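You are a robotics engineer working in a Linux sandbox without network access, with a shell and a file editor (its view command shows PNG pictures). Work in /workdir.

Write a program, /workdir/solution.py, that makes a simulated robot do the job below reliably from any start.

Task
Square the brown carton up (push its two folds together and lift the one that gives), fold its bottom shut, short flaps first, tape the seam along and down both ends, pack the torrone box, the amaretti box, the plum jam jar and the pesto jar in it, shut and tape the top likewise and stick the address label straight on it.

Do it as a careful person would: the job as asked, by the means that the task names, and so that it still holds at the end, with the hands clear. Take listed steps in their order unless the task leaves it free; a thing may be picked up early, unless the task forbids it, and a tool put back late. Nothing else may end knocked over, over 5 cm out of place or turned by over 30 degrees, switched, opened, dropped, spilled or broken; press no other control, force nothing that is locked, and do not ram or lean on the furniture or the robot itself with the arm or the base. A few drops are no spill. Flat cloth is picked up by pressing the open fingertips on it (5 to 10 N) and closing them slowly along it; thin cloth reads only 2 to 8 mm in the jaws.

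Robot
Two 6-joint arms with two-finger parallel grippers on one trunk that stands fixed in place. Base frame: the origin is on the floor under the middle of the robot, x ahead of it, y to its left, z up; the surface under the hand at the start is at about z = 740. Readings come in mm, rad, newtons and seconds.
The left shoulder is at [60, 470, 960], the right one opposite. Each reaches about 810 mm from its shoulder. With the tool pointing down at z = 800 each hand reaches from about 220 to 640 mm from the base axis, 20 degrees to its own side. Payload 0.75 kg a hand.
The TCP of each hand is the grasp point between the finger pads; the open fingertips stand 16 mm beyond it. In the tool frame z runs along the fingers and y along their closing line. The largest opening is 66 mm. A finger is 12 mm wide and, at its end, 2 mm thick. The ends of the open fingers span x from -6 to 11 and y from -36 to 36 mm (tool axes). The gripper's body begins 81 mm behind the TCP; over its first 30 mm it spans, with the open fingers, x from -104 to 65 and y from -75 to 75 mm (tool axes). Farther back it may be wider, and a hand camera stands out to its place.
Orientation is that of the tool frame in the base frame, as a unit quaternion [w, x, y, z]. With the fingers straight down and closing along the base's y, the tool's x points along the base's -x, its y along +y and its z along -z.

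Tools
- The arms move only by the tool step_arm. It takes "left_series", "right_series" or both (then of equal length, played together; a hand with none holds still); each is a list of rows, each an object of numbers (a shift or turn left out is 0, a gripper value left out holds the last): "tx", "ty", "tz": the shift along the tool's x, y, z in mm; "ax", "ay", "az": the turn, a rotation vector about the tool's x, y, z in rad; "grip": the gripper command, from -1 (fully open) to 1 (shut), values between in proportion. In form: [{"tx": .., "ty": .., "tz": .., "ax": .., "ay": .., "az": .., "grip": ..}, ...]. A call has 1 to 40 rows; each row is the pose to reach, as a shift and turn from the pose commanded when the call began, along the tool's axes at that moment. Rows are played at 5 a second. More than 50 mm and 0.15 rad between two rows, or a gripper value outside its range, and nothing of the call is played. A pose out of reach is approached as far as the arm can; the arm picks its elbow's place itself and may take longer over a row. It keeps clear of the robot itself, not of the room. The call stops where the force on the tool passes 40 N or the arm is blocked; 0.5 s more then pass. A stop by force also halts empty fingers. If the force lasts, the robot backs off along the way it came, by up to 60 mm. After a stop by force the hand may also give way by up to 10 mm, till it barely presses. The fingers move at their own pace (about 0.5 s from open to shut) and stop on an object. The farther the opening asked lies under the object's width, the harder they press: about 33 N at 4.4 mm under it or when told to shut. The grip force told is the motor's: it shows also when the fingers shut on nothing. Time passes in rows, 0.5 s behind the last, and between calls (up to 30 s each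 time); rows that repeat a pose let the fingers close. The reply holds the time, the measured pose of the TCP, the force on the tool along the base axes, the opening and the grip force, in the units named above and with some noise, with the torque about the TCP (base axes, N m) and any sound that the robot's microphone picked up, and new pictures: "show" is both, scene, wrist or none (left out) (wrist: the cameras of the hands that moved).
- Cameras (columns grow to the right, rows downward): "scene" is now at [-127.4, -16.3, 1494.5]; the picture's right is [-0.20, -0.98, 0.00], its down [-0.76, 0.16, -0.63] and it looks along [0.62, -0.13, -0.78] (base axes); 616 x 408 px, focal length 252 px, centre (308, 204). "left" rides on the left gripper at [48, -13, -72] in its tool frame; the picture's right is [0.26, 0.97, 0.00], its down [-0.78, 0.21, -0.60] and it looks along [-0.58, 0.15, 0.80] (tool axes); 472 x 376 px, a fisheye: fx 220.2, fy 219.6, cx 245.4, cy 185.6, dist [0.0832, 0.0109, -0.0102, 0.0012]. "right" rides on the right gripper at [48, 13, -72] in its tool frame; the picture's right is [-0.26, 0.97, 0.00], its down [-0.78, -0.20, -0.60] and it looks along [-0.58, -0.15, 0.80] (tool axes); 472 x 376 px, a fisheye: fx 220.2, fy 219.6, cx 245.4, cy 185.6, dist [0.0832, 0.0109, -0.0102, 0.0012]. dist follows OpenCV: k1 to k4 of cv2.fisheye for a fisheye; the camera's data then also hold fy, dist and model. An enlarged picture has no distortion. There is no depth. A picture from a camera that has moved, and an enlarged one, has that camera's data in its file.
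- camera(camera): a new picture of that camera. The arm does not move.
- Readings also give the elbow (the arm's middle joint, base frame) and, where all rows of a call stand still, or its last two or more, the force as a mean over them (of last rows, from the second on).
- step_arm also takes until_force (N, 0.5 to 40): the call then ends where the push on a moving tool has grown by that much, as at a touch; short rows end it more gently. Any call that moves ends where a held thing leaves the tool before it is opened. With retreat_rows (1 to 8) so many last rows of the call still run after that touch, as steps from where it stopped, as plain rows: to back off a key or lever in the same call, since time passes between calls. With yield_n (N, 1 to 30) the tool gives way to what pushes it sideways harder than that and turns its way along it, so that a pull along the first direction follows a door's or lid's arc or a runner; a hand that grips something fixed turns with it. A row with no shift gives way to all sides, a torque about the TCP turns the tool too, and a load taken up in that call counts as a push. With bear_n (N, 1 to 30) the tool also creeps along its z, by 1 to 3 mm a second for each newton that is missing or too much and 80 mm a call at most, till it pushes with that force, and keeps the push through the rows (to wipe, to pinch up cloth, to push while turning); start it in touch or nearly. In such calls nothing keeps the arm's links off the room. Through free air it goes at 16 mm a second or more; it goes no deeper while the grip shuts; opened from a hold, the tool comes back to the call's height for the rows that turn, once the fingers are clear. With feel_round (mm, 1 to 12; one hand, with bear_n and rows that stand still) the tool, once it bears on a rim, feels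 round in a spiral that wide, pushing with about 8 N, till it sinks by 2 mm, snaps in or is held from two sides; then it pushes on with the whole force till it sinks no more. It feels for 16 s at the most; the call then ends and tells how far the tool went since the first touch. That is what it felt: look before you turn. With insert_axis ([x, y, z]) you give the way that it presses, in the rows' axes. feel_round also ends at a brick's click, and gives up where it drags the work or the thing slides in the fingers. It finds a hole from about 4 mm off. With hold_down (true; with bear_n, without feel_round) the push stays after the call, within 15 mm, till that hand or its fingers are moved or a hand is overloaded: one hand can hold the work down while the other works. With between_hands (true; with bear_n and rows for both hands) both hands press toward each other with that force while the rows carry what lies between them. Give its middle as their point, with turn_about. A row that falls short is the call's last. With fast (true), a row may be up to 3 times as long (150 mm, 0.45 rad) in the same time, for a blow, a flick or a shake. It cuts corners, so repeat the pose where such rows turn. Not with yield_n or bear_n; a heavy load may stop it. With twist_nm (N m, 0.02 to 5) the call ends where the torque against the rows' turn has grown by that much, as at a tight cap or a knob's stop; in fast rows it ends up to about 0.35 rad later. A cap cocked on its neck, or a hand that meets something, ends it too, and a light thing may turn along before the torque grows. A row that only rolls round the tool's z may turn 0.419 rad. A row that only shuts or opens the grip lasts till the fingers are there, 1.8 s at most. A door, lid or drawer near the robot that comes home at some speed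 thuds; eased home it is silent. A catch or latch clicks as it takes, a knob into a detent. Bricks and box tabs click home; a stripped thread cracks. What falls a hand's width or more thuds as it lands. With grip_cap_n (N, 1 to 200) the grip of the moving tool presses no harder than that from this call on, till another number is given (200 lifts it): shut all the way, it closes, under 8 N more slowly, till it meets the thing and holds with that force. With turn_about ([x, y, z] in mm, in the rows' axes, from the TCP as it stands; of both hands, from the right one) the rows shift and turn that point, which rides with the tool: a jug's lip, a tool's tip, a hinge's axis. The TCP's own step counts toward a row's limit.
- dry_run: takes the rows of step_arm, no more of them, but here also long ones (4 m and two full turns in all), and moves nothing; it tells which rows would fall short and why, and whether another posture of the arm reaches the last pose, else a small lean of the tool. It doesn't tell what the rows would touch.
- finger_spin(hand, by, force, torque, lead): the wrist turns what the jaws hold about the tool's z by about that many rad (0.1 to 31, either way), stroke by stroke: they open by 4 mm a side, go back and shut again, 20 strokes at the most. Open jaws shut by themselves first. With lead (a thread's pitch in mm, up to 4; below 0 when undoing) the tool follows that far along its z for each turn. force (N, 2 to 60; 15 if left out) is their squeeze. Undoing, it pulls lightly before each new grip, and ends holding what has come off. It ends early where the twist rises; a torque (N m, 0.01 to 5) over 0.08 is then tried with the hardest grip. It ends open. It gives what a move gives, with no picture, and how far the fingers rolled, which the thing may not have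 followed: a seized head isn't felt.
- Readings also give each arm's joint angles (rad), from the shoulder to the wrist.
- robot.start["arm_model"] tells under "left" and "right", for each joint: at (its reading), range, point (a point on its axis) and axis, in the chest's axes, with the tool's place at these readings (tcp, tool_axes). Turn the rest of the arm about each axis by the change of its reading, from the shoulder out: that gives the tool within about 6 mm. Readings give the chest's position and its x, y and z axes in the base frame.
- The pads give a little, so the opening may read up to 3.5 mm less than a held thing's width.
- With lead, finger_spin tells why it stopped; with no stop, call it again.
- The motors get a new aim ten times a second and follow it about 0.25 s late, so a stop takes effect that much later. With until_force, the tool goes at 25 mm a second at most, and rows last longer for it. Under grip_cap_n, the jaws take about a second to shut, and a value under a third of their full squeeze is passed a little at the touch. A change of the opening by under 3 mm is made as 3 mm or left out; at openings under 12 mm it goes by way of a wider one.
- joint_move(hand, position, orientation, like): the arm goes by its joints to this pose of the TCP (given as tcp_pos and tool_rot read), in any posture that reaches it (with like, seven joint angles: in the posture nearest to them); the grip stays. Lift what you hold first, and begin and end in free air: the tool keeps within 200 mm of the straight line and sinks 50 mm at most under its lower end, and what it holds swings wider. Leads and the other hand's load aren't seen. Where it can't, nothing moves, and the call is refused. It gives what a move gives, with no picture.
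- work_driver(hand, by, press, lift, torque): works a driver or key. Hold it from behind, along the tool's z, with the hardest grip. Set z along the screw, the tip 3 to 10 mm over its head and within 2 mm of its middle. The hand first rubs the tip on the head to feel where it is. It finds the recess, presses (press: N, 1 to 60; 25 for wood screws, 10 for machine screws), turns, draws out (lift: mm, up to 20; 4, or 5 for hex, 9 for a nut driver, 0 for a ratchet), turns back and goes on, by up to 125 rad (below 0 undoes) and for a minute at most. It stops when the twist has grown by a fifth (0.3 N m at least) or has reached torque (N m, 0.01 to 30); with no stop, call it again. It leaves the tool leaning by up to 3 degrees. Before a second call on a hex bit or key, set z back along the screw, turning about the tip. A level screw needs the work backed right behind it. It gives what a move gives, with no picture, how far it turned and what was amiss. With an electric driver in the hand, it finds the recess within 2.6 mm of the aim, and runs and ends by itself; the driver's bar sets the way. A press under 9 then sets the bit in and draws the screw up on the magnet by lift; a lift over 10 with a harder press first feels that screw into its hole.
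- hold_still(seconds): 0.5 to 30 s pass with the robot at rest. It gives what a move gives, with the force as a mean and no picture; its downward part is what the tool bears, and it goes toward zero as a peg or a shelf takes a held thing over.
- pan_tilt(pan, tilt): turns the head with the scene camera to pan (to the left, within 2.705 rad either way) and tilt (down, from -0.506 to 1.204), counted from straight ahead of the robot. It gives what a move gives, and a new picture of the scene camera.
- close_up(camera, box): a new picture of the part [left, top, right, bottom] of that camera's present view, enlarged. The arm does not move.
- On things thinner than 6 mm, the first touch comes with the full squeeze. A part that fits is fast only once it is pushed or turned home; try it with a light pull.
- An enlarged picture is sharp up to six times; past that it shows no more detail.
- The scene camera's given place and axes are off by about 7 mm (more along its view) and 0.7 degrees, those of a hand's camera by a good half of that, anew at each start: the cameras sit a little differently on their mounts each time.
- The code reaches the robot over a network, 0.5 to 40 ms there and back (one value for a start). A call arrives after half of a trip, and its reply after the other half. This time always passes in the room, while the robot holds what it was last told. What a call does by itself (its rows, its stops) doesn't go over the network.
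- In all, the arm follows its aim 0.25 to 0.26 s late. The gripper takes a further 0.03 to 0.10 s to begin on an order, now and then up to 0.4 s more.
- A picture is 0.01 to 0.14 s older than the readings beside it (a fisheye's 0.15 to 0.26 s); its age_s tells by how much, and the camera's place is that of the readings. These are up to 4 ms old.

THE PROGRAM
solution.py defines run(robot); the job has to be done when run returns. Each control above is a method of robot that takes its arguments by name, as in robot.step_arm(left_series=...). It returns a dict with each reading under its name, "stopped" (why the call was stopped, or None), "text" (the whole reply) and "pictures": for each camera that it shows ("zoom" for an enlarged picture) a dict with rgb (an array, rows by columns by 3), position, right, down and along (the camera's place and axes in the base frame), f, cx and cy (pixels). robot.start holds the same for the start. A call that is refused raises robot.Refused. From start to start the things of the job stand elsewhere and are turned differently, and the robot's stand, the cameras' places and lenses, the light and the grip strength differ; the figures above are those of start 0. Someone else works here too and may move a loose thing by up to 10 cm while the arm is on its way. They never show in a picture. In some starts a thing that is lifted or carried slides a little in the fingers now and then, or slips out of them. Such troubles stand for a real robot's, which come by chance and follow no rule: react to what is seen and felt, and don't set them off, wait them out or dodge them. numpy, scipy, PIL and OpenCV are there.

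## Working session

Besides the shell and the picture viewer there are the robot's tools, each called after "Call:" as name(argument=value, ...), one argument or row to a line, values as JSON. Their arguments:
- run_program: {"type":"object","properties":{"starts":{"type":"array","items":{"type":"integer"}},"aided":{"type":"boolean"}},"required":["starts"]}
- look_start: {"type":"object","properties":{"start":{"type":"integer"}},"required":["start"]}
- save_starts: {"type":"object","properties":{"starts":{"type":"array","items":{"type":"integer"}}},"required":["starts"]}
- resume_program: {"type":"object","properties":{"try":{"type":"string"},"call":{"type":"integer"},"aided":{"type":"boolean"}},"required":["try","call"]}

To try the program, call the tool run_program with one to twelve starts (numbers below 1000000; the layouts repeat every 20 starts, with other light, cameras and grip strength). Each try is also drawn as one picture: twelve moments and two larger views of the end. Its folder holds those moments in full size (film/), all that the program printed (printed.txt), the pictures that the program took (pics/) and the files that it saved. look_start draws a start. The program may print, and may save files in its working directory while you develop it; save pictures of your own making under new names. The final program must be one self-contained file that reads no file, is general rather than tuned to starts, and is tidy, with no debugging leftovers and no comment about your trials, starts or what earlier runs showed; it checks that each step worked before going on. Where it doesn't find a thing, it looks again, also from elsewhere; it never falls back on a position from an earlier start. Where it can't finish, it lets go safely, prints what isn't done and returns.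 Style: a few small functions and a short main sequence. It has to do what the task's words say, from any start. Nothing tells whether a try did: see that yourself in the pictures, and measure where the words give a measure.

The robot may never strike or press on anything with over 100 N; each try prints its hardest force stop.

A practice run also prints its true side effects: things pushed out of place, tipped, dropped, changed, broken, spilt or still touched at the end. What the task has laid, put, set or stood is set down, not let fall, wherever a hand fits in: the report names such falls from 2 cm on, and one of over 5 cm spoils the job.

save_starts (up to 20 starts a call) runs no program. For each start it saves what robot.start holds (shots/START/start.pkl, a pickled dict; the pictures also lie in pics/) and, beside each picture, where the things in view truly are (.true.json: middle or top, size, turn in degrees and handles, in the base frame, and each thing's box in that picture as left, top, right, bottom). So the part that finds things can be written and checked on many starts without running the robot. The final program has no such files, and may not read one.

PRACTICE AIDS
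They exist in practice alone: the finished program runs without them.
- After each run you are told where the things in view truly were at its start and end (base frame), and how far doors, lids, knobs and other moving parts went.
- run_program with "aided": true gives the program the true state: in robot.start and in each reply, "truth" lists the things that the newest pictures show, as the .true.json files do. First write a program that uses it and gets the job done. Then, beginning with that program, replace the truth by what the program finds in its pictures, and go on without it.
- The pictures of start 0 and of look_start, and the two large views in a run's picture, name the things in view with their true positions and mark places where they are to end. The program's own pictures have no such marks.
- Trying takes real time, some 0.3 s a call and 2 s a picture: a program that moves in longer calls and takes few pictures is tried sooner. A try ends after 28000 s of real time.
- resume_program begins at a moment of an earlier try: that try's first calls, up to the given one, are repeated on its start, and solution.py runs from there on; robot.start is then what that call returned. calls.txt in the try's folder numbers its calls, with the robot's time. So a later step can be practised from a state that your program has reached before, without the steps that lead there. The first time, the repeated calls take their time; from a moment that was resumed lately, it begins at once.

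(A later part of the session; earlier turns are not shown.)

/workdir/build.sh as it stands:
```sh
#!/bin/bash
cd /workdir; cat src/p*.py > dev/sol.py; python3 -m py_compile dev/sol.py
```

```bash
cd /workdir && cat src/p9.py; cat dev/harness.py; cat kin.sh
```

```text
# ------------------------------------------------------------------------------------------------ tape and label

UPRIGHT_GUN = axes((0, 0, -1), (0, -1, 0), (-1, 0, 0))
DROOP, HANG = 44, 68


def lid_of(carton, place=None):
    """The middle of the shut carton's upper face."""
    return (carton.pose if place is None else place) @ inv(carton.pose) @ carton.middle(carton.x) @ at(z=LONG_WALL + CARD / 2)


def gun_in_hand(droop):
    return inv(rx(180)) @ ry(droop) @ inv(HANDLE)


def rolled(lid, y, z, lean):
    """The gun with its roller at this point over the seam, and its handle leaning ahead."""
    return lid @ at(0, y, z) @ rx(-lean) @ UPRIGHT_GUN


def tape_stroke(lid):
    """The gun's poses, leg by leg. The roller hops over the carton's edges, on which it would catch."""
    end = LENGTH / 2 + CARD
    legs = {'come': [(-end - 70, 30, -55), (-end - 35, -46, -62)],
            'up': [(-end + 3, -48, -62), (-end + 3, -28, -70), (-end + 3, -4, -70)],
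            'onto': [(-end - 16, -2, -68), (-end - 12, 22, -45), (-end + 11, 26, -3)],
            'half': [(-end + 11, 3, -3), (-15, 3, 0)],
            'along': [(end - 11, 3, 5)],
            'over': [(end - 6, 24, 25), (end + 18, 20, 50), (end + 22, -6, 66)],
            'down': [(end - 3, -6, 66), (end - 3, -52, 66)],
            'cut': [(end + 2, -52, 40)],
            'leave': [(end + 45, -45, 40), (end + 45, 50, 30)],
            'back': [(end - 30, 60, 10), (-end - 70, 60, -20)]}
    return {name: [rolled(lid, *point) for point in leg] for name, leg in legs.items()}


def holding_flaps(lid, z):
    return lid @ at(0, 80, z) @ rx(-38) @ rz(-90) @ DOWN


def holding_side(lid, z):
    return lid @ at(64, 85, z) @ ry(38) @ rx(-34) @ DOWN


def gun_rise(gun, first, last):
    """The way of the hand while the gun tips over its nose: upright till the gun droops enough, then tipping too."""
    nose, grip = at(10, 0, -29), inv(gun.in_hand)
    point, droop = at(*grip[:3, 3]), np.degrees(np.arcsin(gun.in_hand[2, 0]))
    return [gun.frame(gun.x) @ at(-4 * max(0, angle - droop)) @ nose @ ry(angle) @ inv(nose)
            @ point @ ry(max(0, droop - angle)) @ inv(point) @ grip for angle in span(first, last, 8)]


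def gun_swing(gun, yaw):
    """The way of the hand that turns the hanging gun round, from its yaw on the table to that at the carton."""
    grip = inv(gun.in_hand)
    return [at(z=25) @ gun_rise(gun, HANG, HANG)[0]] + [
        at(400, -560, TABLE + 225) @ rz(gun.x[2] + share * (yaw + 180 - gun.x[2])) @ ry(HANG + 12 * share)
        @ at(*-grip[:3, 3]) @ grip for share in span(0.2, 1, 0.2)]


def load_gun(rig, in_hand):
    rig.gun.in_hand, rig.right.mass = in_hand, rig.gun.mass
    rig.right.load = surface_points(Gun.red_parts(in_hand) + Gun.dull_parts(in_hand), 55)


def gun_pickup(rig, x):
    """The way of the hand that takes the gun up from this place and turns it round."""
    gun = Gun()
    gun.x, gun.in_hand = x, gun_in_hand(DROOP)
    rise = gun_rise(gun, 0, HANG)
    return [HOVER @ rise[0], *rise, *gun_swing(gun, yaw_of(rig.taping_place))]


def take_gun(rig, onward):
    """Tips the gun up in a loose grip, then grips hard and lifts it hanging, so that its weight cannot turn it."""
    arm, gun = rig.right, rig.gun
    rig.find(gun)
    if rig.room({arm: gun_pickup(rig, gun.x)}, gun) < 0:
        set_aside(rig, gun, corners(rig.carton.solid(rig.carton.x)))
    gun.in_hand = gun_in_hand(DROOP)
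    take(rig, arm, gun, gun_pickup(rig, gun.x) + onward()[arm])
    rig.grip([arm], 0, 9)
    rig.play({arm: gun_rise(gun, 8, DROOP)}, speed=60, touch=True)
    rig.grip([arm], 0)
    rig.play({arm: gun_rise(gun, DROOP, HANG)}, speed=60, turn=20, touch=True)
    load_gun(rig, gun.in_hand)
    rig.play({arm: gun_swing(gun, rig.carton.x[2]) + onward()[arm][:1]}, speed=110, turn=30)


def measure_gun(rig):
    """Finds how the gun sits in the hand."""
    arm, gun = rig.right, rig.gun

    def nudged(in_hand, x):
        return in_hand @ HANDLE @ at(*x[:3]) @ turned(*x[3:]) @ inv(HANDLE)

    def fitted(in_hand):
        for _ in range(2):
            hidden_by = arm.parts()[:-3] + Gun.dull_parts(arm.pose @ in_hand)
            x, share = fit(lambda x: Gun.red_parts(arm.pose @ nudged(in_hand, x)), np.zeros(6), vec(4, 1, 4, 1, 5, 2),
                           pictures, gun.style, hidden_by, (10, 6, 3, 2))
            in_hand = nudged(in_hand, x)
        return share, in_hand

    check(arm.holds, 'the tape gun slipped out')
    pictures = [rig.hand_view(arm), rig.zoom(corners(Gun.red_parts(arm.pose @ gun.in_hand)), 40)]
    share, in_hand = max(map(fitted, [gun.in_hand, *map(gun_in_hand, span(26, 62, 9))]), key=lambda option: option[0])
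    check(share > 0.45, 'the tape gun is not as it should be in the hand')
    load_gun(rig, in_hand)


def clear_gun(rig):
    """Takes the gun from anywhere at the carton up and back to its right end."""
    arm, in_hand, lid = rig.right, rig.gun.in_hand, lid_of(rig.carton)
    drawn = arm.pose @ in_hand @ at(-35)
    y = apply(inv(lid) @ drawn, (0, 0, 0))[1]
    way = [drawn, rolled(lid, np.clip(y, -190, 165), 50, np.clip(y / 5, -30, 30)), *tape_stroke(lid)['back'][-1:]]
    rig.play({arm: [pose @ inv(in_hand) for pose in way]}, speed=90)


def lay_gun_down(rig):
    arm, gun = rig.right, rig.gun
    rig.play({arm: gun_swing(gun, rig.carton.x[2])[::-1]}, speed=110, turn=30)
    rig.play({arm: gun_rise(gun, HANG, 0) + [at(z=-2) @ gun_rise(gun, 0, 0)[0]]}, speed=50, turn=20, touch=True)
    release(rig, arm, gun.opening)
    rig.play({arm: [HOVER @ arm.aim]}, speed=110)
    rig.rest(arm)


def tape_seam(rig):
    """Runs the gun up the right end, along the seam and down the left end, while the left hand holds the carton."""
    carton, left, right = rig.carton, rig.left, rig.right

    def stroke(*legs):
        poses = tape_stroke(lid_of(carton))
        return {right: [pose @ inv(rig.gun.in_hand) for leg in legs or poses for pose in poses[leg]]}

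    def roll(*legs):
        rig.play(stroke(*legs), speed=30, turn=20, touch=True)

    carton.x[4:][[NEAR, FAR]] = 50
    shift_carton(rig, rig.taping_place)
    take_gun(rig, stroke)
    measure_gun(rig)
    rig.grip([left], 66)
    rig.travel({left: [holding_flaps(lid_of(carton), z) for z in (95, -16)]})
    check(rig.find(carton) < 15, 'the carton was moved')
    rig.reach({left: [holding_flaps(lid_of(carton), 70)]})
    rig.play({left: [holding_flaps(lid_of(carton), -16)]}, speed=50, touch=True)
    carton.x[4:] = 90
    rig.find(carton)
    check(min(carton.x[4:]) > 82, 'the flaps are not shut')
    lid = lid_of(carton)
    rig.reach(stroke('come'))
    roll('up')
    rig.reach(stroke('onto'), speed=50, turn=25)
    measure_gun(rig)
    roll('half')
    rig.play({left: [holding_flaps(lid, 35)]})
    rig.grip([left], 0)
    rig.reach({left: [holding_side(lid, 25)]})
    rig.play({left: [holding_side(lid, -18)]}, speed=50, touch=True)
    roll('along')
    rig.reach(stroke('over'), speed=50, turn=25)
    measure_gun(rig)
    roll('down', 'cut')
    rig.play(stroke('leave'), speed=90)
    rig.play({left: [holding_side(lid, 25), at(40, 120, 90) @ holding_side(lid, 25)]})
    rig.rest(left)
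    rig.play(stroke('back'), speed=110)
    measure_gun(rig)
    lay_gun_down(rig)


def pinching(pose, pitch):
    """A hand that points along the pose's x axis, this much downward, with one finger above the other."""
    return pose @ ry(pitch) @ axes((0, -1, 0), (0, 0, -1), (1, 0, 0))


def take_label(rig):
    arm, label = rig.left, rig.label

    def way(*points):
        return [pinching(label.pose @ at(x - 41, 0, LABEL_HEIGHT + z), 12) for x, z in points]

    rig.find(label)
    rig.grip([arm], 24)
    rig.travel({arm: way((-32, 110), (-30, 0), (0, 0), (0, 25), (-30, 160))})
    check(rig.find(label) < 15, 'the label was moved')
    rig.reach({arm: way((-30, 0))})
    rig.reach({arm: way((0, 0))}, speed=50)
    rig.grip([arm], 0)
    rig.play({arm: way((0, 25), (-30, 160))}, speed=60)


def stick_label(rig):
    """Lays the label on a long flap from its free end on, and presses it down."""
    carton, left, right = rig.carton, rig.left, rig.right

    def laying(*points):
        return [pinching(lid_of(carton) @ at(42, y, z) @ rz(-90), pitch) for y, z, pitch in points]

    def pressing(y, z):
        return lid_of(carton) @ at(42, y, z) @ rx(15) @ SIDEWAYS

    take_label(rig)
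    rig.grip([right], 36)
    rig.travel({left: laying((25, 110, 20), (41, 5, 28), (120, 80, 28)),
                right: [pressing(-150, 110), pressing(-45, -6), pressing(45, -6)]})
    rig.find(carton)
    rig.reach({left: laying((25, 75, 20))})
    rig.reach({left: laying((30, 45, 24))}, speed=30)
    rig.reach({left: laying((41, 6, 28))}, speed=30)
    rig.reach({right: [pressing(-40, 20)]})
    rig.play({right: [pressing(-40, -7)]}, speed=40, touch=True)
    rig.grip([left], 10)
    rig.play({left: laying((41, 9, 28), (85, 12, 28))}, speed=30)
    rig.play({left: laying((160, 80, 28))})
    for y in (-18, 4, 26, 48):
        rig.play({right: [at(z=17) @ right.aim, pressing(y, 10), pressing(y, -7)]}, speed=50, touch=True)
    rig.play({right: [pressing(48, 40), pressing(-100, 120)]})
    rig.rest()


def put_gun_back(rig):
    gun, home = rig.gun, rig.gun_home
    if gaps(surface_points(gun.solid(home)), rig.carton.solid(rig.carton.x)).min() < 40:
        shift_carton(rig, rig.packing_place)
    rig.find(gun)
    if not near_enough(gun.pose, spot(*home), 20, 10):
        move_to(rig, rig.right, gun, (home + (0, 0, turn) for turn in (0, 8, -8)))
    check(near_enough(gun.pose, spot(*home), 25, 15), 'the tape gun is not back in its place')
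    rig.rest()


# ---------------------------------------------------------------------------------------------------------- the job

def empty_hand(rig, arm):
    if arm.holds and arm.held is rig.gun and arm.mass:
        clear_gun(rig)
        lay_gun_down(rig)
    elif arm.holds:
        put_back(rig, arm)
    else:
        if arm.held:
            arm.held.dropped = True
        release(rig, arm, min(66, arm.width + 8))


def back_off(rig):
    """Sets down what the hands still hold, and takes them clear of the work."""
    for arm in rig.arms:
        with suppress(Trouble):
            empty_hand(rig, arm)
            ways = ([at(z=up) @ arm.pose @ at(z=-back)] for up, back in ((90, 40), (40, 40), (0, 30), (30, 0)))
            rig.play({arm: next((way for way in ways if arm.follow(way, arm.q) is not None), [arm.pose])}, speed=90)
    for arm in rig.arms:
        with suppress(Trouble):
            if not arm.held:
                rig.rest(arm)


def insist(rig, step, *arguments, tries=4):
    """Does the step; after a trouble backs off and tries again."""
    for left in reversed(range(tries)):
        try:
            check(not any(arm.held for arm in rig.arms), 'a hand cannot set down what it holds')
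            return step(rig, *arguments)
        except Trouble:
            back_off(rig)
            if not left:
                raise


def job(rig):
    """The steps in their order. In the carton the low boxes go to the ends, where the short flaps dip in."""
    torrone, amaretti, plum, pesto = rig.goods
    return [('calibrate the arms and cameras', survey),
            ('find the things', find_things),
            ('make room to work', make_room),
            ('slide the flat carton clear', slide_flat),
            ('square the carton up', square_up),
            ('stand it on its head', stand_on_head),
            ('fold the short bottom flaps', fold_short_flaps),
            ('fold the long bottom flaps', fold_long_flaps),
            ('tape the bottom', tape_seam),
            ('turn the carton upright', turn_upright),
            ('spread the long top flaps', spread_long_flaps),
            ('spread the short top flaps', spread_short_flaps),
            ('pack the torrone box', pack, torrone, at(0, -46, 7)),
            ('push it to the right end', push_to_end, rig.right, torrone),
            ('pack the amaretti box', pack, amaretti, at(0, 46, 7)),
            ('push it to the left end', push_to_end, rig.left, amaretti),
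            ('pack the plum jam jar', pack, plum, at(38, -3, 3.5)),
            ('pack the pesto jar', pack, pesto, at(-38, -3, 3.5)),
            ('fold the short top flaps', fold_short_flaps),
            ('fold the long top flaps', fold_long_flaps),
            ('tape the top', tape_seam),
            ('stick the label on', stick_label),
            ('put the tape gun back', put_gun_back)]


def run(robot):
    rig = Rig(robot)
    steps = job(rig)
    for done, (_, step, *arguments) in enumerate(steps):
        try:
            insist(rig, step, *arguments)
        except Trouble as trouble:
            print(f'Stopped, as {trouble}. Not done: ' + '; '.join(name for name, *_ in steps[done:]) + '.')
            return
    print('The carton is packed, taped and labelled.')
"""dev wrapper round sol.py: logs calls, pictures and checkpoints; can begin at a checkpoint"""
import sys,os,pickle,shutil,traceback,time,glob,numpy as np,cv2
sys.path.insert(0,'/workdir/dev')
import sol
np.set_printoptions(precision=1,suppress=True,linewidth=220)
def say(*a):
    with open('say.txt','a') as f: print(*a,file=f)
class Log:
    def __init__(s,robot,n=0):
        s.r=robot; s.start=robot.start; s.Refused=robot.Refused; s.f=open('log.pkl','wb'); s.n=n; s.T={}; s.fresh=[]; s.t=0; s.put('start',{},robot.start)
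    def put(s,name,kw,r):
        d={k:v for k,v in r.items() if k!='pictures'}; s.t=r.get('time',s.t)
        if 'left_wrist_force' in r: s.last=d
        if r.get('pictures'):
            s.fresh=[]
            for t in r.get('truth',[]): k=t['name'].replace('brown carton','C'); s.T[k]=t; s.fresh.append(k)
        if r.get('stopped'): say('  !! stopped',s.n,r['stopped'][:70])
        for k in r:
            if 'sound' in k or 'reach' in k: say('  !',s.n,k,str(r[k])[:150])
        pickle.dump((s.n,name,kw,d),s.f); s.f.flush()
    def __getattr__(s,name):
        def call(**kw):
            try: r=getattr(s.r,name)(**kw)
            except s.Refused as e: say('  !! refused',s.n,name,str(e)[:200]); raise
            s.n+=1; s.put(name,kw,r); return r
        return call
def readlog(run):
    out=[];f=open(run+'/log.pkl','rb')
    while True:
        try: out.append(pickle.load(f))
        except EOFError: return out
class Pack(pickle.Pickler):
    def persistent_id(s,o): return 'robot' if isinstance(o,Log) else None
    def reducer_override(s,o):
        if isinstance(o,sol.Style): return type(None),()
        if isinstance(o,sol.Picture): return repic,(o.data,o.pose,o.balance)
        return NotImplemented
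def repic(data,pose,balance): p=sol.Picture(data,np.eye(4),balance); p.pose=pose; return p
class Unpack(pickle.Unpickler):
    def find_class(s,m,n):
        if m=='sol' and not hasattr(sol,n): return sol.Thing
        return super().find_class(m,n)
    def persistent_load(s,k): return s.robot
def load(f,robot=None):
    u=Unpack(open(f,'rb')); u.robot=robot; d=u.load(); rig=d['rig']
    class R: start=pickle.load(open('/workdir/shots/0/start.pkl','rb'))
    new=sol.Rig(R)
    for k,v in new.__dict__.items():
        if k not in rig.__dict__: setattr(rig,k,v)
        for a,b in zip(*(([v],[getattr(rig,k)]) if not isinstance(v,(list,tuple)) else (v,getattr(rig,k)))):
            if isinstance(a,(sol.Thing,sol.Arm)):
                for kk,vv in a.__dict__.items(): b.__dict__.setdefault(kk,vv)
    for g,n in zip(rig.goods,new.goods):
        g.__class__,g.colour,g.name,g.size=type(n),n.colour,n.name,n.size; [g.__dict__.pop(k,0) for k in ('style','spread','turns','region','enough')]
        if isinstance(g,sol.Jar) and g.x is not None and len(g.x)==3: g.x=np.r_[g.x,0]
    if np.shape(getattr(rig,'gun_home',0))==(4,4): rig.gun_home=np.r_[rig.gun_home[:2,3],sol.yaw_of(rig.gun_home)]
    return d
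def dump(f,**d): Pack(open(f,'wb')).dump(d)
def wrap(owner,name,after=None,before=None):
    f=getattr(owner,name)
    def g(*a,**k):
        if before: before(*a,**k)
        r=f(*a,**k)
        if after: after(r,*a,**k)
        return r
    g.__name__=name; setattr(owner,name,g)
def mark(rig,tag):
    """a checkpoint that resume_program can begin from"""
    rig.wait(0.5); dump(f'ck_{tag}.pkl',rig=rig,n=rig.robot.n,t=rig.robot.t); say(f'== {tag} call {rig.robot.n} t {rig.robot.t:.0f} real {time.time()-T0:.0f}')
T0=time.time(); TAPING=(-204,34)
def begin(robot,ck=None):
    shutil.copy('/workdir/dev/sol.py','sol_used.py'); os.makedirs('shots',exist_ok=True); L=Log(robot)
    if ck:
        q=sol.vec(*robot.start['right_joint angles'],*robot.start['left_joint angles']).reshape(2,7)[:,sol.JOINTS]
        c=[load(f,L) for r in ck[0].split() for f in glob.glob(f"/workdir/runs/{r}*/ck_{ck[1]}.pkl")]
        d=min(c,key=lambda d:sol.norm(q-[d['rig'].right.q,d['rig'].left.q])+abs(d.get('t',robot.start['time'])-robot.start['time'])*1e-3); rig=d['rig']; L.n=d['n']
        if hasattr(rig,'taping_place'): rig.taping_place=sol.spot(rig.taping_place[0,3],*TAPING)
    else: rig=sol.Rig(L)
    def keep(p,rig,camera,data,fix):
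        p.data['n']=L.n; d=dict(data); d['rgb']=cv2.imencode('.png',data['rgb'])[1]; hv=rig.head_view; rig.head_view=None
        dump(f'shots/{L.n:04d}.pkl',rig=rig,camera=camera,data=d,pose=p.pose,balance=p.balance,T={k:L.T[k] for k in L.fresh}); rig.head_view=hv
    if 'FAKE' not in os.environ: wrap(sol.Rig,'picture',keep)
    return rig
def shot(f):
    d=load(f); d['data']['rgb']=cv2.imdecode(d['data']['rgb'],1); d['pic']=repic(d['data'],d['pose'],d['balance']); return d
def overlay(pic,parts,col=(255,0,0),im=None,k=1,hidden=()):
    if im is None: im=cv2.resize(pic.data['rgb'],None,fx=k,fy=k,interpolation=cv2.INTER_CUBIC)
    for u in pic.pixels(sol.outline(parts,pic.eye,4,hidden).points): cv2.circle(im,tuple(np.clip((u*k-.5)*16,-1e5,1e5).astype(int)),10,col,-1,cv2.LINE_AA,4)
    return im
def true_of(th,T):
    """the true x of a thing as far as the truth list gives it"""
    from sol import vec,rz,apply,norm,wrapped
    if isinstance(th,sol.Carton):
        if 'C' not in T: return None
        c,yaw=vec(*T['C']['centre']),T['C']['yaw']+90
        if th.stance in('flat','lying'): return np.r_[c[:2],yaw]
        yaw=wrapped(yaw-th.x[2],180)+th.x[2]; return min((np.r_[c[:2]+s*apply(rz(yaw),(81.7,0,0))[:2],yaw] for s in(1,-1)),key=lambda x:norm(x-th.x[:3]))
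    if isinstance(th,sol.Gun):
        t=T.get('red tape gun'); return t and np.r_[apply(sol.at(*t['centre'])@rz(t['yaw']),(37.5,8.5,0))[:2],t['yaw']]
    if isinstance(th,sol.Label):
        t=T.get('address label'); return t and np.r_[t['centre'][:2],wrapped(t['yaw']+90-th.x[2],180)+th.x[2]]
    t=T.get(th.name)
    if isinstance(th,sol.Box) and t: return np.r_[t['centre'][:2],th.x[2] if isinstance(th,sol.Jar) else wrapped(t['yaw']-th.x[2],180)+th.x[2]]
def joints_of(T):
    ab=lambda n:''.join({'back':'k','bottom':'B'}.get(w,w[0]) for w in n.split()[1:-1])
    return ' '.join(f"{ab(n)}{t['now']:.0f}" for n,t in sorted(T.items()) if 'now' in t and abs(t['now'])>2.5)
def I(x): return '['+' '.join(f'{v:.0f}' for v in x)+']'
def watch(verbose=2):
    share=[0]; wrap(sol,'fit',lambda r,*a,**k:share.__setitem__(0,r[1]))
    def after(ok,rig,th,x,pic):
        L=rig.robot; T={k:L.T[k] for k in L.fresh}; t=true_of(th,T) if ok else None; e=None if t is None else th.x[:3]-t
        if th is rig.carton and th.stance=='flat' and e is not None: rig.gauge=e
        if not ok or verbose>1 or isinstance(th,sol.Carton) and th.stance!='flat' and verbose or e is not None and hasattr(rig,'gun_home') and np.abs(e-(0 if th is rig.carton else getattr(rig,'gauge',0))).max()>(7 if verbose else 99):
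            say(f"   {L.n} {'hand' if pic.data.get('model')=='fisheye' else 'head'} {th.name[:7]} {'' if ok else 'MISS '}{share[0]:.2f}",I(th.x if ok else x),'' if e is None else 'err'+I(e),joints_of(T) if isinstance(th,sol.Carton) else '')
    wrap(sol.Rig,'measure',after)
    wrap(sol,'back_off',before=lambda rig:say('   RETRY',rig.robot.n,repr(sys.exc_info()[1])[8:100],' '.join(f'{f.name}:{f.lineno}' for f in traceback.extract_tb(sys.exc_info()[2])[1:-1])))
def drive(robot,first=0,last=99,ck=None,retry=False,verbose=2,setup=None,tag=None):
    """runs the steps first..last of the job, from the checkpoint after step first-1 of run ck"""
    rig=begin(robot,ck and (ck,str(first-1 if tag is None else tag))); watch(verbose); setup and setup(rig)
    for k,(name,step,*a) in list(enumerate(sol.job(rig)))[first:last+1]:
        try: sol.insist(rig,step,*a) if retry else step(rig,*a)
        except Exception as e:
            say(f'FAIL {k} {repr(e)[:90]} call {rig.robot.n} @'+' '.join(f'{f.name}:{f.lineno}' for f in traceback.extract_tb(e.__traceback__)[1:])); rig.overview(); break
        if k in(8,13,15,16,17,20,21): peek(rig,f'after {k}',joints=True)
        mark(rig,str(k))
    return rig
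def peek(rig,tag='',zoom=None,joints=False):
    """a picture, and what the truth says of the carton and where the hands are"""
    c=rig.carton; L=rig.robot
    rig.zoom(sol.corners(c.solid(c.x)) if zoom is None else sol.vec(zoom),60 if zoom is None else 70); T={k:L.T[k] for k in L.fresh}; d=L.last
    say(' *',L.n,tag,'C',I(T['C']['centre']+[T['C']['yaw']+90]) if 'C' in T else '',joints_of(T) if joints else '',*[f"{a.name[0]}{I(a.pose[:3,3])}F{I(d[a.name+'_wrist_force'])}" for a in rig.arms])
def gun_truth(g,pose):
    """the gun's true frame from the truth's two points; the turn about their line is taken from the pose"""
    from sol import vec,unit,axes,at,inv
    def fr(a,b): a=unit(a); b=unit(b-a*(a@b)); return axes(a,b,np.cross(a,b))
    c,h=vec(*g['centre']),vec(*g['handles'][0]); F=fr(c-h,pose[:3,1])@inv(fr(vec(93.4,17,0),vec(0,1,0))); F[:3,3]=c; return F@at(142,-51,0)
def begin_shot(robot,run,n_shot,n,ck):
    """begins with the rig as it was at a picture of a run; ck=(run,step) gives the head's view"""
    rig=begin(robot,ck); new=load(glob.glob(f'/workdir/runs/{run}*/shots/{n_shot:04d}.pkl')[0],rig.robot)['rig']; new.head_view=rig.head_view; new.robot=rig.robot; new.robot.n=n; return new
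def gunlook(rig,lid,tag='',wide=90):
    """where the roller is, truly and as read, in the lid's frame"""
    from sol import vec,inv,corners,apply,at,HANDLE,difference
    L=rig.robot; arm=rig.right; F=arm.pose@rig.gun.in_hand; rig.zoom(np.r_[apply(F,[(0,0,0),(-200,50,0)]),apply(lid,[(0,-118,-40),(0,118,-40)])],wide*.5); T={k:L.T[k] for k in L.fresh}
    G=at(*np.r_[getattr(rig,'gauge',vec(-4,-1))[:2],0]); d=lambda F:(lambda M:I([*M[:3,3],np.degrees(np.arcsin(-M[1,0])),np.degrees(np.arcsin(M[0,0]))]))(inv(lid)@F)
    t=T.get('red tape gun'); c=T.get('C'); ct=true_of(rig.carton,T) if c else None
    say(f' g{L.n} {tag} read',d(F),'true',d(G@gun_truth(t,F)) if t else '-','C',I(np.r_[apply(inv(lid)@G,[*ct[:2],0])[:2],ct[2]-sol.yaw_of(lid),c['centre'][2]]) if c else '-','F',I(inv(lid)[:3,:3]@L.last['right_wrist_force']),f'w{arm.width:.1f}',' '.join(w for w in joints_of(T).split() if w[0] in 'kf' and len(w)>3),[n for n in T if 'tape' in n and 'gun' not in n] or '')
#!/bin/bash
cd /workdir; ./build.sh; cd dev; (python3 kin.py 1 2 3 6 9 > /tmp/s1 2>&1 & python3 kin.py 11 12 16 18 19 > /tmp/s2 2>&1; wait); cat /tmp/s1 /tmp/s2 | cut -c1-400
```

```bash
cd /workdir && sed -n 1,110p src/p3.py; grep -n "^def \|^class " src/p3.py | tail -12
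```

```text
# -------------------------------------------------------------------------------------------------------- vision

TABLE_COLOUR = vec(120, 148, 168)
Edges = namedtuple('Edges', 'owner local points outward outer')


class Style(namedtuple('Style', 'inside outside step inner_reach', defaults=(None, 4, 0))):
    """How a thing looks: its colours, those beside it (None: any other), the spacing of points on its outline,
    and within what reach the edges between its own parts are trusted."""

    def around(self, colour):
        return self.outside(colour) if self.outside else anything(colour) & ~self.inside(colour)


def warmth(colour):
    return np.log((colour[..., 0] + 6) / (colour[..., 2] + 6))


def greenness(colour):
    return np.log((colour[..., 1] + 6) / np.sqrt((colour[..., 0] + 6) * (colour[..., 2] + 6)))


def is_table(colour):
    return (np.abs(warmth(colour) + 0.44) < 0.26) & (greenness(colour) > -0.02) & (colour[..., 2] > 60)


def off_table(colour):
    return anything(colour) & ~is_table(colour)


def is_card(colour):
    return (np.abs(warmth(colour) - 0.62) < 0.38) & (greenness(colour) > -0.05) & (colour[..., 0] > 40)


def is_lit_card(colour):
    return is_card(colour) | (warmth(colour) > 0.08) & (colour[..., 0] > 200)


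def is_red(colour):
    return (warmth(colour) > 0.45) & (greenness(colour) < -0.2 * warmth(colour))


def is_orange(colour):
    least = np.where(colour[..., 0] > 215, 0.27, 0.5)
    return (warmth(colour) > least) & (np.abs(greenness(colour)) < 0.25 * warmth(colour))


def is_blue(colour):
    return (warmth(colour) < -0.25) & (greenness(colour) < -0.02) & (colour[..., 2] > 60)


def is_white(colour):
    return (np.abs(warmth(colour) - 0.05) < 0.2) & (colour.min(-1) > 140)


def is_lid(colour):
    return (warmth(colour) > -0.16) & (colour[..., 1] > 70)


def is_metal(colour):
    return is_lid(colour) & ~is_orange(colour)


def is_jar(colour):
    return off_table(colour) & ~is_orange(colour) & ~is_blue(colour)


def anything(colour):
    return np.isfinite(colour[..., 0])


class Picture:
    """A picture with its camera's place; fix corrects the place that the robot told."""

    def __init__(self, data, fix, balance=1.0):
        self.data, self.balance = data, balance
        self.told = axes(data['right'], data['down'], data['along'], data['position'])
        self.pose = fix @ self.told

    @cached_property
    def image(self):
        return cv2.GaussianBlur((self.data['rgb'] * self.balance).astype(np.float32), (0, 0), 0.7)

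    @property
    def eye(self):
        return self.pose[:3, 3]

    def pixels(self, points):
        x, y, z = np.moveaxis((points - self.eye) @ self.pose[:3, :3], -1, 0)
        data, scale = self.data, 1 / np.maximum(z, 1e-3)
        if data.get('model') == 'fisheye':
            radius = np.hypot(x, y) + 1e-9
            angle = np.minimum(np.arctan2(radius, z), 1.5)
            scale = angle * np.polyval([*data['dist'][::-1], 1], angle ** 2) / radius
        return np.stack([data['cx'] + data['f'] * x * scale, data['cy'] + data.get('fy', data['f']) * y * scale], -1)

    def colours(self, points):
        """The colours at which a table of points is seen; NaN outside the picture."""
        pixels = (self.pixels(points) - 0.5).astype(np.float32)
        return cv2.remap(self.image, pixels, None, cv2.INTER_LINEAR, borderValue=(np.nan,) * 3)

    def from_above(self, xs, ys, z=TABLE):
        return self.colours(np.stack(np.broadcast_arrays(xs[:, None], ys, z), -1))


@cache
def prism(sides):
    """Face normals of the prism whose faces lie at distance 1, and its edges with the two faces of each."""
    angles = np.arange(sides) * 2 * np.pi / sides
    normals = np.r_[np.c_[np.cos(angles), np.sin(angles), 0 * angles], [(0, 0, 1), (0, 0, -1)]]
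68:def anything(colour):
72:class Picture:
107:def prism(sides):
119:def first_hit(eye, points, parts):
131:def on_parts(parts, owner, local):
136:def outline(parts, eye, step, hidden_by=()):
158:def colour_steps(picture, edges, reach, style):
172:def edge_planes(picture, parts, reach, style, hidden_by=()):
182:def plane_misses(pose, parts, owner, local, normals):
186:def robust_solve(misses, x, prior, spread, scale):
197:def fit(shape, x, spread, pictures, style, hidden_by, reaches=(14, 7, 3.5, 2.5)):
216:def sweep(picture, shape, trials, places, style, merit=lambda x, picture: 0):
```

```bash
cd /workdir && cat src/p6.py src/p7.py; cat dev/tapeprof.py; cat go.sh
```

```text
# ----------------------------------------------------------------------------------------------------- the survey

ARM_ERRORS = vec(1.2, 0.6, 0.6, 4, 2.5, 1.5, 5, 5, 4, 0.5, 0.5, 3, 3, 6, 0.3, 0.3, 0.3)
HEAD_ERRORS = vec(4, 4, 14, 0.5, 0.5, 0.5)


def viewpoints(rig, arm, target, count):
    """Postures, as unlike as possible, in which the hand's camera looks at the target."""
    options = []
    low, high = (-70, -70, -180, 0, -180, 270), (70, 70, 180, 55, 180, 470)
    for x, y, side, slant, roll, back in np.random.default_rng(0).uniform(low, high, (900, 6)):
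        pose = at(*target + (x, y, 0)) @ rz(side) @ ry(slant) @ DOWN @ rz(roll) @ at(z=-back) @ ry(17) @ at(-45, 0, 88)
        if len(options) < 5 * count and pose[2, 3] > 900 and pose[0, 3] > 230:
            options += [q for q in arm.postures(pose) if q[4] > 0.3 and abs(q[3]) < 1.8 and arm.slack(q) > 0.3
                        and rig.clearance(arm, [q], rig.obstacles()) > 50]
    chosen = [arm.q]
    for _ in range(count):
        chosen.append(max(options, key=lambda q: norm((q - chosen) * (3, 2, 2, 1.5, 1.5, 0.7), axis=1).min()))
    return sorted(chosen[1:], key=lambda q: q[5])


def gather_views(rig):
    """Pictures of the flat carton: both halves from the head, and many from each hand, with its arm and joints."""
    points = corners(rig.carton.solid(rig.carton.x))
    along = apply(inv(rig.carton.pose), points)[:, 1]
    views = [(None, None, rig.zoom(points[half], 40)) for half in (along > -125, along < -35)]
    for arm in rig.arms:
        for q in viewpoints(rig, arm, points.mean(0), 12):
            rig.travel_to(arm, q)
            views.append((arm, arm.q, rig.hand_view(arm)))
        rig.rest(arm)
    return views


def calibrate(rig, views):
    """Fits the errors of both arms and of all cameras, so that the views agree on where the carton lies."""
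    carton = rig.carton

    def unpack(x):
        errors = {None: x[3:9], rig.left: x[9:26], rig.right: x[26:]}
        fixes = [arm.camera_fix(q, errors[arm]) if arm else rig.head_fix(errors[None]) for arm, q, _ in views]
        return carton.solid(np.r_[x[:3], carton.x[3:]]), [fix @ view[2].told for fix, view in zip(fixes, views)]

    def misses(x):
        parts, poses = unpack(x)
        return 2 * np.concatenate([plane_misses(pose, parts, *planes) for pose, planes in zip(poses, found)])

    x = prior = np.r_[carton.x[:3], np.zeros(40)]
    for reach in (32, 20, 10, 5, 3):
        parts, poses = unpack(x)
        for (_, _, picture), pose in zip(views, poses):
            picture.pose = pose
        found = [edge_planes(view[2], parts, reach, carton.style._replace(inner_reach=0)) for view in views]
        x = robust_solve(misses, x, prior, np.r_[30, 30, 5, HEAD_ERRORS, ARM_ERRORS, ARM_ERRORS], reach / 2)
    carton.x[:3], rig.head_errors, rig.left.errors, rig.right.errors = np.split(x, (3, 9, 26))
    agreeing = [np.sum(np.abs(plane_misses(pose, parts, *planes)) < 2) > 40 for pose, planes in zip(poses, found)]
    check(np.mean(agreeing) > 0.9, 'the views of the flat carton do not agree')


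def table_edges(rig):
    """x of the table's near edge, as far as the trunk lets it be seen, and y of its right and left edges."""
    picture, xs, ys = rig.overview(), span(180, 330, 3), span(-1100, 700, 4)
    near = xs[np.argmax(is_table(picture.from_above(xs, span(-650, 340, 6))).mean(1) > 0.3)]
    seen = ys[is_table(picture.from_above(span(290, 620, 6), ys)).mean(0) > 0.3]
    return near if near > 238 else 195, seen[0], seen[-1]


def tell_jars_apart(rig):
    """The plum jam has a golden lid, the pesto a silver one; the rim shows it even where the top glares."""
    def rim_warmth(x):
        rim = apply(spot(*x[:3]), [apply(rz(turn), (22, 0, 54)) for turn in span(0, 350, 10)])
        return np.nanmean(warmth(rig.zoom(rim, 50).colours(rim[None])))

    plum, pesto = rig.goods[2:]
    pesto.x, plum.x = sorted((plum.x, pesto.x), key=rim_warmth)


def choose_places(rig):
    """Where to open, pack and tape the carton: on the table, near the robot and within reach of both arms."""
    x = np.clip(rig.edges[0] + 95, 325, 355)
    rig.opening_place = spot(x + 5, min(-170, rig.label.x[1] - 280))
    rig.packing_place = spot(x, 38 - 0.6 * (360 - x))
    rig.taping_place = spot(np.clip(rig.edges[0] + 120, 335, 380), -204, 34)


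def survey(rig):
    rig.rest()
    rig.turn_head(*HEAD)
    rig.find(rig.carton)
    rig.find(rig.leaflet)
    calibrate(rig, gather_views(rig))
    check(rig.find(rig.carton) < 5, 'the carton was moved while it was measured')


def find_things(rig):
    rig.edges = table_edges(rig)
    for thing in (rig.leaflet, rig.gun, rig.label, *rig.goods):
        rig.find(thing)
    tell_jars_apart(rig)
    rig.gun_home = rig.gun.x
    choose_places(rig)


# ---------------------------------------------------------------------------------------------- making up the carton

def haul(rig, hand_at, goal):
    """Slides the carton to the goal with hands that press on it."""
    way = [blend(rig.carton.pose, goal, share) for share in span(0, 1, 0.25)]
    rig.play(rig.both(lambda side: [hand_at(place, side) for place in way]), speed=70, turn=20, touch=True)
    rig.carton.put(goal)


def near_enough(pose, goal, shift=12, turn=4):
    return np.all(norm(difference(pose, goal), axis=1) < (shift, turn))


def at_fold(pose, side, y, z, lean=None):
    """A hand with the edges of its fingertips at this point of the lying carton, leaning away from it."""
    return pose @ at(-5, y, z) @ rx(lean or (-30 if side > 0 else 35)) @ SIDEWAYS @ at(-5 * side)


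def on_flat(place, side, z=0.0):
    """A hand that presses on the flat carton near one of its folds."""
    return at(*apply(place, (0, 165 * side - 80, z + 7.5 - side))) @ rz(15) @ rx(-35 * side) @ rz(-90 * side) @ DOWN


def slide_flat(rig):
    """Slides the flat carton to where there is room to open it."""
    carton, goal = rig.carton, rig.opening_place
    rig.grip(rig.arms, 0)
    for _ in range(4):
        rig.find(carton)
        if near_enough(carton.pose, goal):
            return
        rig.travel(rig.both(lambda side: [on_flat(carton.pose, side, 60), on_flat(carton.pose, side), on_flat(goal, side)]))
        if rig.find(carton) < 15:
            rig.reach(rig.both(lambda side: [on_flat(carton.pose, side, 16)]))
            rig.play(rig.both(lambda side: [on_flat(carton.pose, side)]), speed=30, touch=True)
            haul(rig, on_flat, goal)
            lag = at(*np.mean([(arm.aim - arm.pose)[:2, 3] for arm in rig.arms], 0))
            rig.play({arm: [lag @ arm.aim] for arm in rig.arms}, speed=50, touch=True)
            rig.play({arm: [at(z=5) @ arm.pose, at(y=70 * arm.side, z=60) @ arm.pose] for arm in rig.arms})
    raise Trouble('the flat carton does not slide into place')


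def pop_open(rig):
    """Pushes the two folds together and lifts the right one till the walls stand upright."""
    carton, left, right = rig.carton, rig.left, rig.right

    def arc(angle, radius=156):
        return at_fold(pose, -1, -111 - radius * np.cos(np.radians(angle)), 3.5 + radius * np.sin(np.radians(angle)))

    def beside(z):
        return rig.both(lambda side: [at_fold(pose, side, 124 if side > 0 else -285, z)])

    def gives(z):
        rig.reach({left: beside(8)[left], right: beside(16)[right]})
        rig.reach({right: beside(z)[right]}, speed=20)
        rig.play({left: [at_fold(carton.pose, 1, 110, 4)], right: [at_fold(pose, -1, -265, z)]}, speed=20, touch=True)
        rig.play({right: [at_fold(pose, -1, *point) for point in ((-261, 20), (-255, 35), (-245, 55), (-235, 75))]},
                 speed=25, touch=True)
        if apply(inv(pose) @ right.pose, (-5, 0, 0))[1] < -244:
            return True
        rig.play({left: beside(8)[left], right: beside(60)[right]})
        return False

    flat = carton.x[3] < 12
    if flat:
        carton.stance, carton.x[3] = 'flat', 2
        slide_flat(rig)
    pose = carton.pose
    rig.grip(rig.arms, 56)
    rig.travel({left: beside(70)[left] + beside(5)[left], right: beside(70)[right] + [arc(0), arc(90)]})
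    check(rig.find(carton) < 15, 'the carton was moved')
    pose = carton.pose
    rig.reach(beside(25))
    rig.play(beside(1), speed=30, touch=True)
    pose = at(z=right.pose[2, 3] - beside(5.5)[right][0][2, 3]) @ pose
    carton.stance = 'lying'
    if flat:
        check(any(map(gives, (7, 9, 5.5, 11))), 'the right fold does not give')
    else:
        rig.play({left: [at_fold(carton.pose, 1, 120, 5)], right: [arc(4)]}, speed=50, touch=True)
    rig.play({left: [at_fold(carton.pose, 1, 117, 5)], right: [arc(35)]}, speed=50, touch=True)
    rig.play({right: [arc(angle) for angle in span(45, 90, 9)]}, speed=50, touch=True)
    rig.wait(14)
    rig.play({right: [arc(angle) for angle in (78, 68, 58)] + [arc(45, 165), arc(30, 200)]}, speed=80)
    rig.play({left: [at_fold(pose, 1, 130, 15), at_fold(pose, 1, 190, 90)], right: [arc(28, 215), arc(35, 260)]})


def astride_corner(pose, angle, press):
    """A hand with one finger on the right wall, which stands at this angle, and the other pressing on the top."""
    lean, tilt = np.interp(angle, (30, 55, 90, 140), (66, 45, 45, 20)), np.radians(angle)
    z = 7 + WIDTH * np.sin(tilt) - 36 * np.sin(np.radians(lean))
    y = -LENGTH / 2 - CARD / np.sin(tilt) - (z - CARD) / np.tan(tilt)
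    return pose @ at(0, y, z - press) @ rx(lean) @ DOWN @ at(y=18)


def overbend(rig):
    """Bends the walls well past upright, so that they spring back no farther than that."""
    carton, left, right = rig.carton, rig.left, rig.right

    def stop(y, z):
        return at_fold(carton.pose, 1, y, z, -39)

    def sweep_over(first, last):
        return [astride_corner(carton.pose, angle, np.interp(angle, (75, 95, 115, 140), (-3, 12, 11, 4)))
                for angle in span(first, last, 8)]

    def beside(gap):
        return astride_corner(carton.pose, carton.x[3], -3) @ at(z=-gap) @ at(y=-4)

    rig.grip([left], 56)
    rig.grip([right], 36)
    rig.travel({left: [stop(180, 80), stop(117, 5)], right: [beside(90), *sweep_over(carton.x[3], 140)]})
    check(rig.find(carton) < 15, 'the carton was moved')
    rig.reach({left: [stop(126, 12)], right: [beside(35)]})
    rig.play({left: [stop(115, 4)], right: [beside(0)]}, speed=40, touch=True)
    rig.play({right: sweep_over(carton.x[3], 99)}, speed=50, touch=True)
    rig.wait(8)
    rig.play({left: [stop(140, 18), stop(300, 170)]})
    rig.play({right: sweep_over(105, 140)}, speed=40, touch=True)
    rig.wait(6)
    rig.play({right: [astride_corner(carton.pose, angle, press) for angle, press in ((125, 0), (110, -6), (95, -45))]},
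             speed=50)
    rig.play({right: [at(y=-170) @ right.pose]})


def square_up(rig):
    carton = rig.carton
    rig.find(carton)
    if carton.x[3] < 32:
        pop_open(rig)
        rig.find(carton)
    check(carton.x[3] >= 32, 'the carton stays flat')
    if carton.x[3] < 68:
        overbend(rig)
        rig.find(carton)
    check(carton.x[3] > 68, 'the walls fall back')


def clasp(axis, side, gap):
    """A level hand that presses on an end wall of the carton."""
    return axis @ axes((1, 0, 0), (0, 0, side), (0, -side, 0), (0, side * gap, 0))


def rolling(start, goal, angle, side):
    """The way of a hand that helps to lift the carton by its axis, roll it away from the robot and set it down."""
    up, over = (at(z=TABLE + 195 - axis[2, 3]) @ axis for axis in (start, goal))
    carry = [start, *(up @ ry(turn) for turn in span(0, angle, 45)), over @ ry(angle), goal @ ry(angle)]
    return ([at(z=70) @ clasp(start, side, 175), clasp(start, side, 145)], [clasp(axis, side, 107) for axis in carry],
            [clasp(carry[-1], side, 145), at(z=70) @ clasp(carry[-1], side, 175)])


def roll_over(rig, start_of, goal, angle, width):
    rig.grip(rig.arms, width)
    rig.travel(rig.both(lambda side: sum(rolling(start_of(), goal, angle, side), [])))
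    check(rig.find(rig.carton) < 15, 'the carton was moved')
    ways = rig.both(lambda side: rolling(start_of(), goal, angle, side))
    rig.reach({arm: way[0] for arm, way in ways.items()})
    rig.play({arm: way[1][:1] for arm, way in ways.items()}, speed=40, touch=True)
    check(distance(rig.left.pose, rig.right.pose) > 225, 'the hands do not hold the carton')
    rig.play({arm: way[1][1:] for arm, way in ways.items()}, speed=90, touch=True)
    rig.play({arm: way[2] for arm, way in ways.items()}, speed=90)


def stand_on_head(rig):
    """Stands the opened carton on its top flaps."""
    carton, place = rig.carton, rig.packing_place
    roll_over(rig, lambda: carton.pose @ at(y=-80 * np.cos(np.radians(carton.x[3])), z=110), place @ at(27, 0, 134), 90, 66)
    carton.stance, carton.x[3] = 'inverted', 89
    carton.put(place)
    rig.find(carton)


def turning_goal(rig):
    return rig.packing_place @ at(z=82)


def turn_upright(rig):
    carton = rig.carton
    shift_carton(rig, rig.packing_place)
    roll_over(rig, lambda: carton.pose @ at(z=110), turning_goal(rig), 180, 32)
    carton.stance, carton.x[3:] = 'upright', (180 - carton.x[3], 0, 0, 0, 0)
    carton.put(rig.packing_place)
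    rig.find(carton)


def astride_edge(carton, diagonal, place, side, gap=-2, z=0):
    """An open hand astride an upright edge of the standing carton, on one of its diagonals."""
    edge = apply(rz(carton.x[3]), (0, -diagonal * (WIDTH / 2 + CARD), 0)) + (0, LENGTH / 2 + CARD, 0)
    return (place @ at(*side * edge) @ rz(-45 * diagonal) @ at(0, side * (gap - 29.5), 95 + z) @ rx(-47 * side)
            @ rz(-90 * side) @ DOWN)


def shift_carton(rig, goal, slack=14):
    """Slides the standing carton to another place, held by two opposite edges; if need be in two stages."""
    carton = rig.carton

    def ways(stage, astride):
        return rig.both(lambda side: [astride(carton.pose, side, 50, 60), astride(carton.pose, side),
                                      astride(stage, side), astride(stage, side, 50, 60)])

    for _ in range(5):
        rig.find(carton)
        if near_enough(carton.pose, goal, slack, slack / 2.8):
            return
        rig.grip(rig.arms, 66)
        options = ((blend(carton.pose, goal, share), partial(astride_edge, carton, diagonal))
                   for share in (1, 0.5, 0.25) for diagonal in (1, -1))
        stage, astride = next((option for option in options if rig.room(ways(*option), carton) > -5), (None, None))
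        check(astride, 'the hands cannot get hold of the carton')
        rig.travel(ways(stage, astride))
        if rig.find(carton) < 15:
            rig.reach(rig.both(lambda side: [astride(carton.pose, side, 25)]))
            rig.play(rig.both(lambda side: [astride(carton.pose, side)]), speed=40, touch=True)
            haul(rig, astride, stage)
            rig.play(rig.both(lambda side: [astride(stage, side, 25), astride(stage, side, 50, 60)]), speed=90)
    raise Trouble('the carton does not slide into place')


def at_flap(carton, wall, angle, radius, off, turn):
    """A hand turned so, its tip this far off the outside of a flap; beside the edge of one that stands outward."""
    _, height, frame = carton.walls(carton.x)[wall]
    edge = frame @ at(z=height) @ rx(-angle) @ at(z=FLAP) @ rx(min(angle, 0) if off > 0 else 0)
    return at(*apply(edge, (0, -off, radius - FLAP))) @ rz(carton.x[2]) @ turn @ DOWN


def astride_short(carton, side, angle, off):
    """An open hand astride an end wall, with its inner finger on the short flap."""
    lean = np.interp(angle, (0, 90, 135, 160), (32, 25, 22, 12))
    return at_flap(carton, LEFT if side > 0 else RIGHT, angle, 46, off, rx(-side * lean)) @ at(y=side * 34)


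def at_short(carton, side, angle, off):
    return at_flap(carton, LEFT if side > 0 else RIGHT, angle, 60, off, rx(-side * 12))


def at_long(carton, side, angle, off):
    """The left hand works the near flap and the right hand the far one, so that their pushes cancel."""
    if side > 0:
        return at_flap(carton, NEAR, angle, 62, off, at(y=-30) @ ry(-19) @ rx(-np.interp(angle, (-20, 50), (12, 35))))
    return at_flap(carton, FAR, angle, 62, off, at(y=-30) @ ry(4) @ rx(40))


def bend(rig, walls, hand_at, width, off, end, rest):
    """Bends two opposite flaps together to the angle end, and keeps them there till their creases have set."""
    carton, way = rig.carton, np.sign(off)

    def paths(side):
        begin = way * min(way * carton.x[4:][walls]) - way * 5
        first, last = hand_at(carton, side, begin, off + way * 14), hand_at(carton, side, rest - way * 25, off + way * 10)
        return ([at(y=side * 70, z=65) @ first, at(y=side * 20, z=35) @ first, first],
                [hand_at(carton, side, angle, off) for angle in span(begin, end, 15)],
                [hand_at(carton, side, angle, off + way * 3) for angle in span(end, rest - way * 25, 15)[1:]]
                + [at(z=45) @ last, at(y=side * 130, z=80) @ last])

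    rig.find(carton)
    if min(carton.x[4:]) > -25:
        shift_carton(rig, rig.packing_place, 25)
    rig.grip(rig.arms, width)
    rig.travel(rig.both(lambda side: sum(paths(side), [])))
    check(rig.find(carton) < 15, 'the carton was moved')
    ways = rig.both(paths)
    rig.reach({arm: way[0] for arm, way in ways.items()})
    carton.x[4:][walls], carton.loose = rest, walls
    rig.push({arm: way[1] for arm, way in ways.items()}, speed=60)
    rig.wait(13)
    rig.play({arm: way[2] for arm, way in ways.items()}, speed=100)
    rig.find(carton)
    check(min(way * carton.x[4:][walls]) > way * rest - 22, 'the flaps spring back')


def fold_short_flaps(rig):
    bend(rig, [LEFT, RIGHT], astride_short, width=66, off=2.75, end=166, rest=96)


def fold_long_flaps(rig):
    bend(rig, [NEAR, FAR], at_long, width=0, off=5, end=102, rest=49)


def spread_long_flaps(rig):
    """The top flaps are bent outward, so that a hand can reach into the carton."""
    bend(rig, [NEAR, FAR], at_long, width=0, off=-5, end=-112, rest=-61)


def spread_short_flaps(rig):
    bend(rig, [LEFT, RIGHT], at_short, width=0, off=-4, end=-112, rest=-63)


import sys; sys.path[:0]=['/workdir/dev','/workdir']
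from harness import *
from sol import *
import re
ims=[]
for run in sorted(sum((glob.glob('/workdir/runs/'+a+'*') for a in sys.argv[1:]),[])):
    for n,k in re.findall(r'\* (\d+) after (8|19|20) ',open(run+'/say.txt').read()):
        if k=='20' and '087' in run or k=='19' and '087' not in run: continue
        d=shot(f'{run}/shots/{int(n):04d}.pkl'); rig=d['rig']; pic=d['pic']; c=rig.carton; ok=rig.measure(c,c.x,pic); lid=lid_of(c)
        def prof(frame,along):
            col=np.log(pic.colours(apply(frame,grid(along,span(-54,54,3),[0]).reshape(len(along),-1,3)[...,[1,0,2]]))+6); u=np.abs(span(-54,54,3))
            return col[:,u<16].mean(1)-col[:,u>34].mean(1)
        w=prof(lid@at(0,118.5)@rx(-90),span(10,80,10)); t=prof(lid,span(-100,100,25))
        print(run[-7:],n,ok,'wall w',I(100*(w[:,0]-w[:,2])),'top |d|',I(100*np.abs(t).max(1)))
        P=grid(span(-80,80,1),span(0,100,1),[0]).reshape(161,101,3).transpose(1,0,2); ims.append(np.nan_to_num(pic.colours(apply(lid@at(0,118.5)@rx(-90),P))))
ims+=[0*ims[0]]*(-len(ims)%6); cv2.imwrite('/workdir/v/a.png',np.clip(np.vstack([np.hstack(ims[i:i+6]) for i in range(0,len(ims),6)])[...,::-1]*1.3,0,255).astype(np.uint8))
#!/bin/bash
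# go.sh 'args of drive' : builds and sets the dev wrapper
cd /workdir; ./build.sh; printf "import sys; sys.path.insert(0,'/workdir/dev')\nfrom harness import *\ndef run(robot): drive(robot,$1)\n" > solution.py
```

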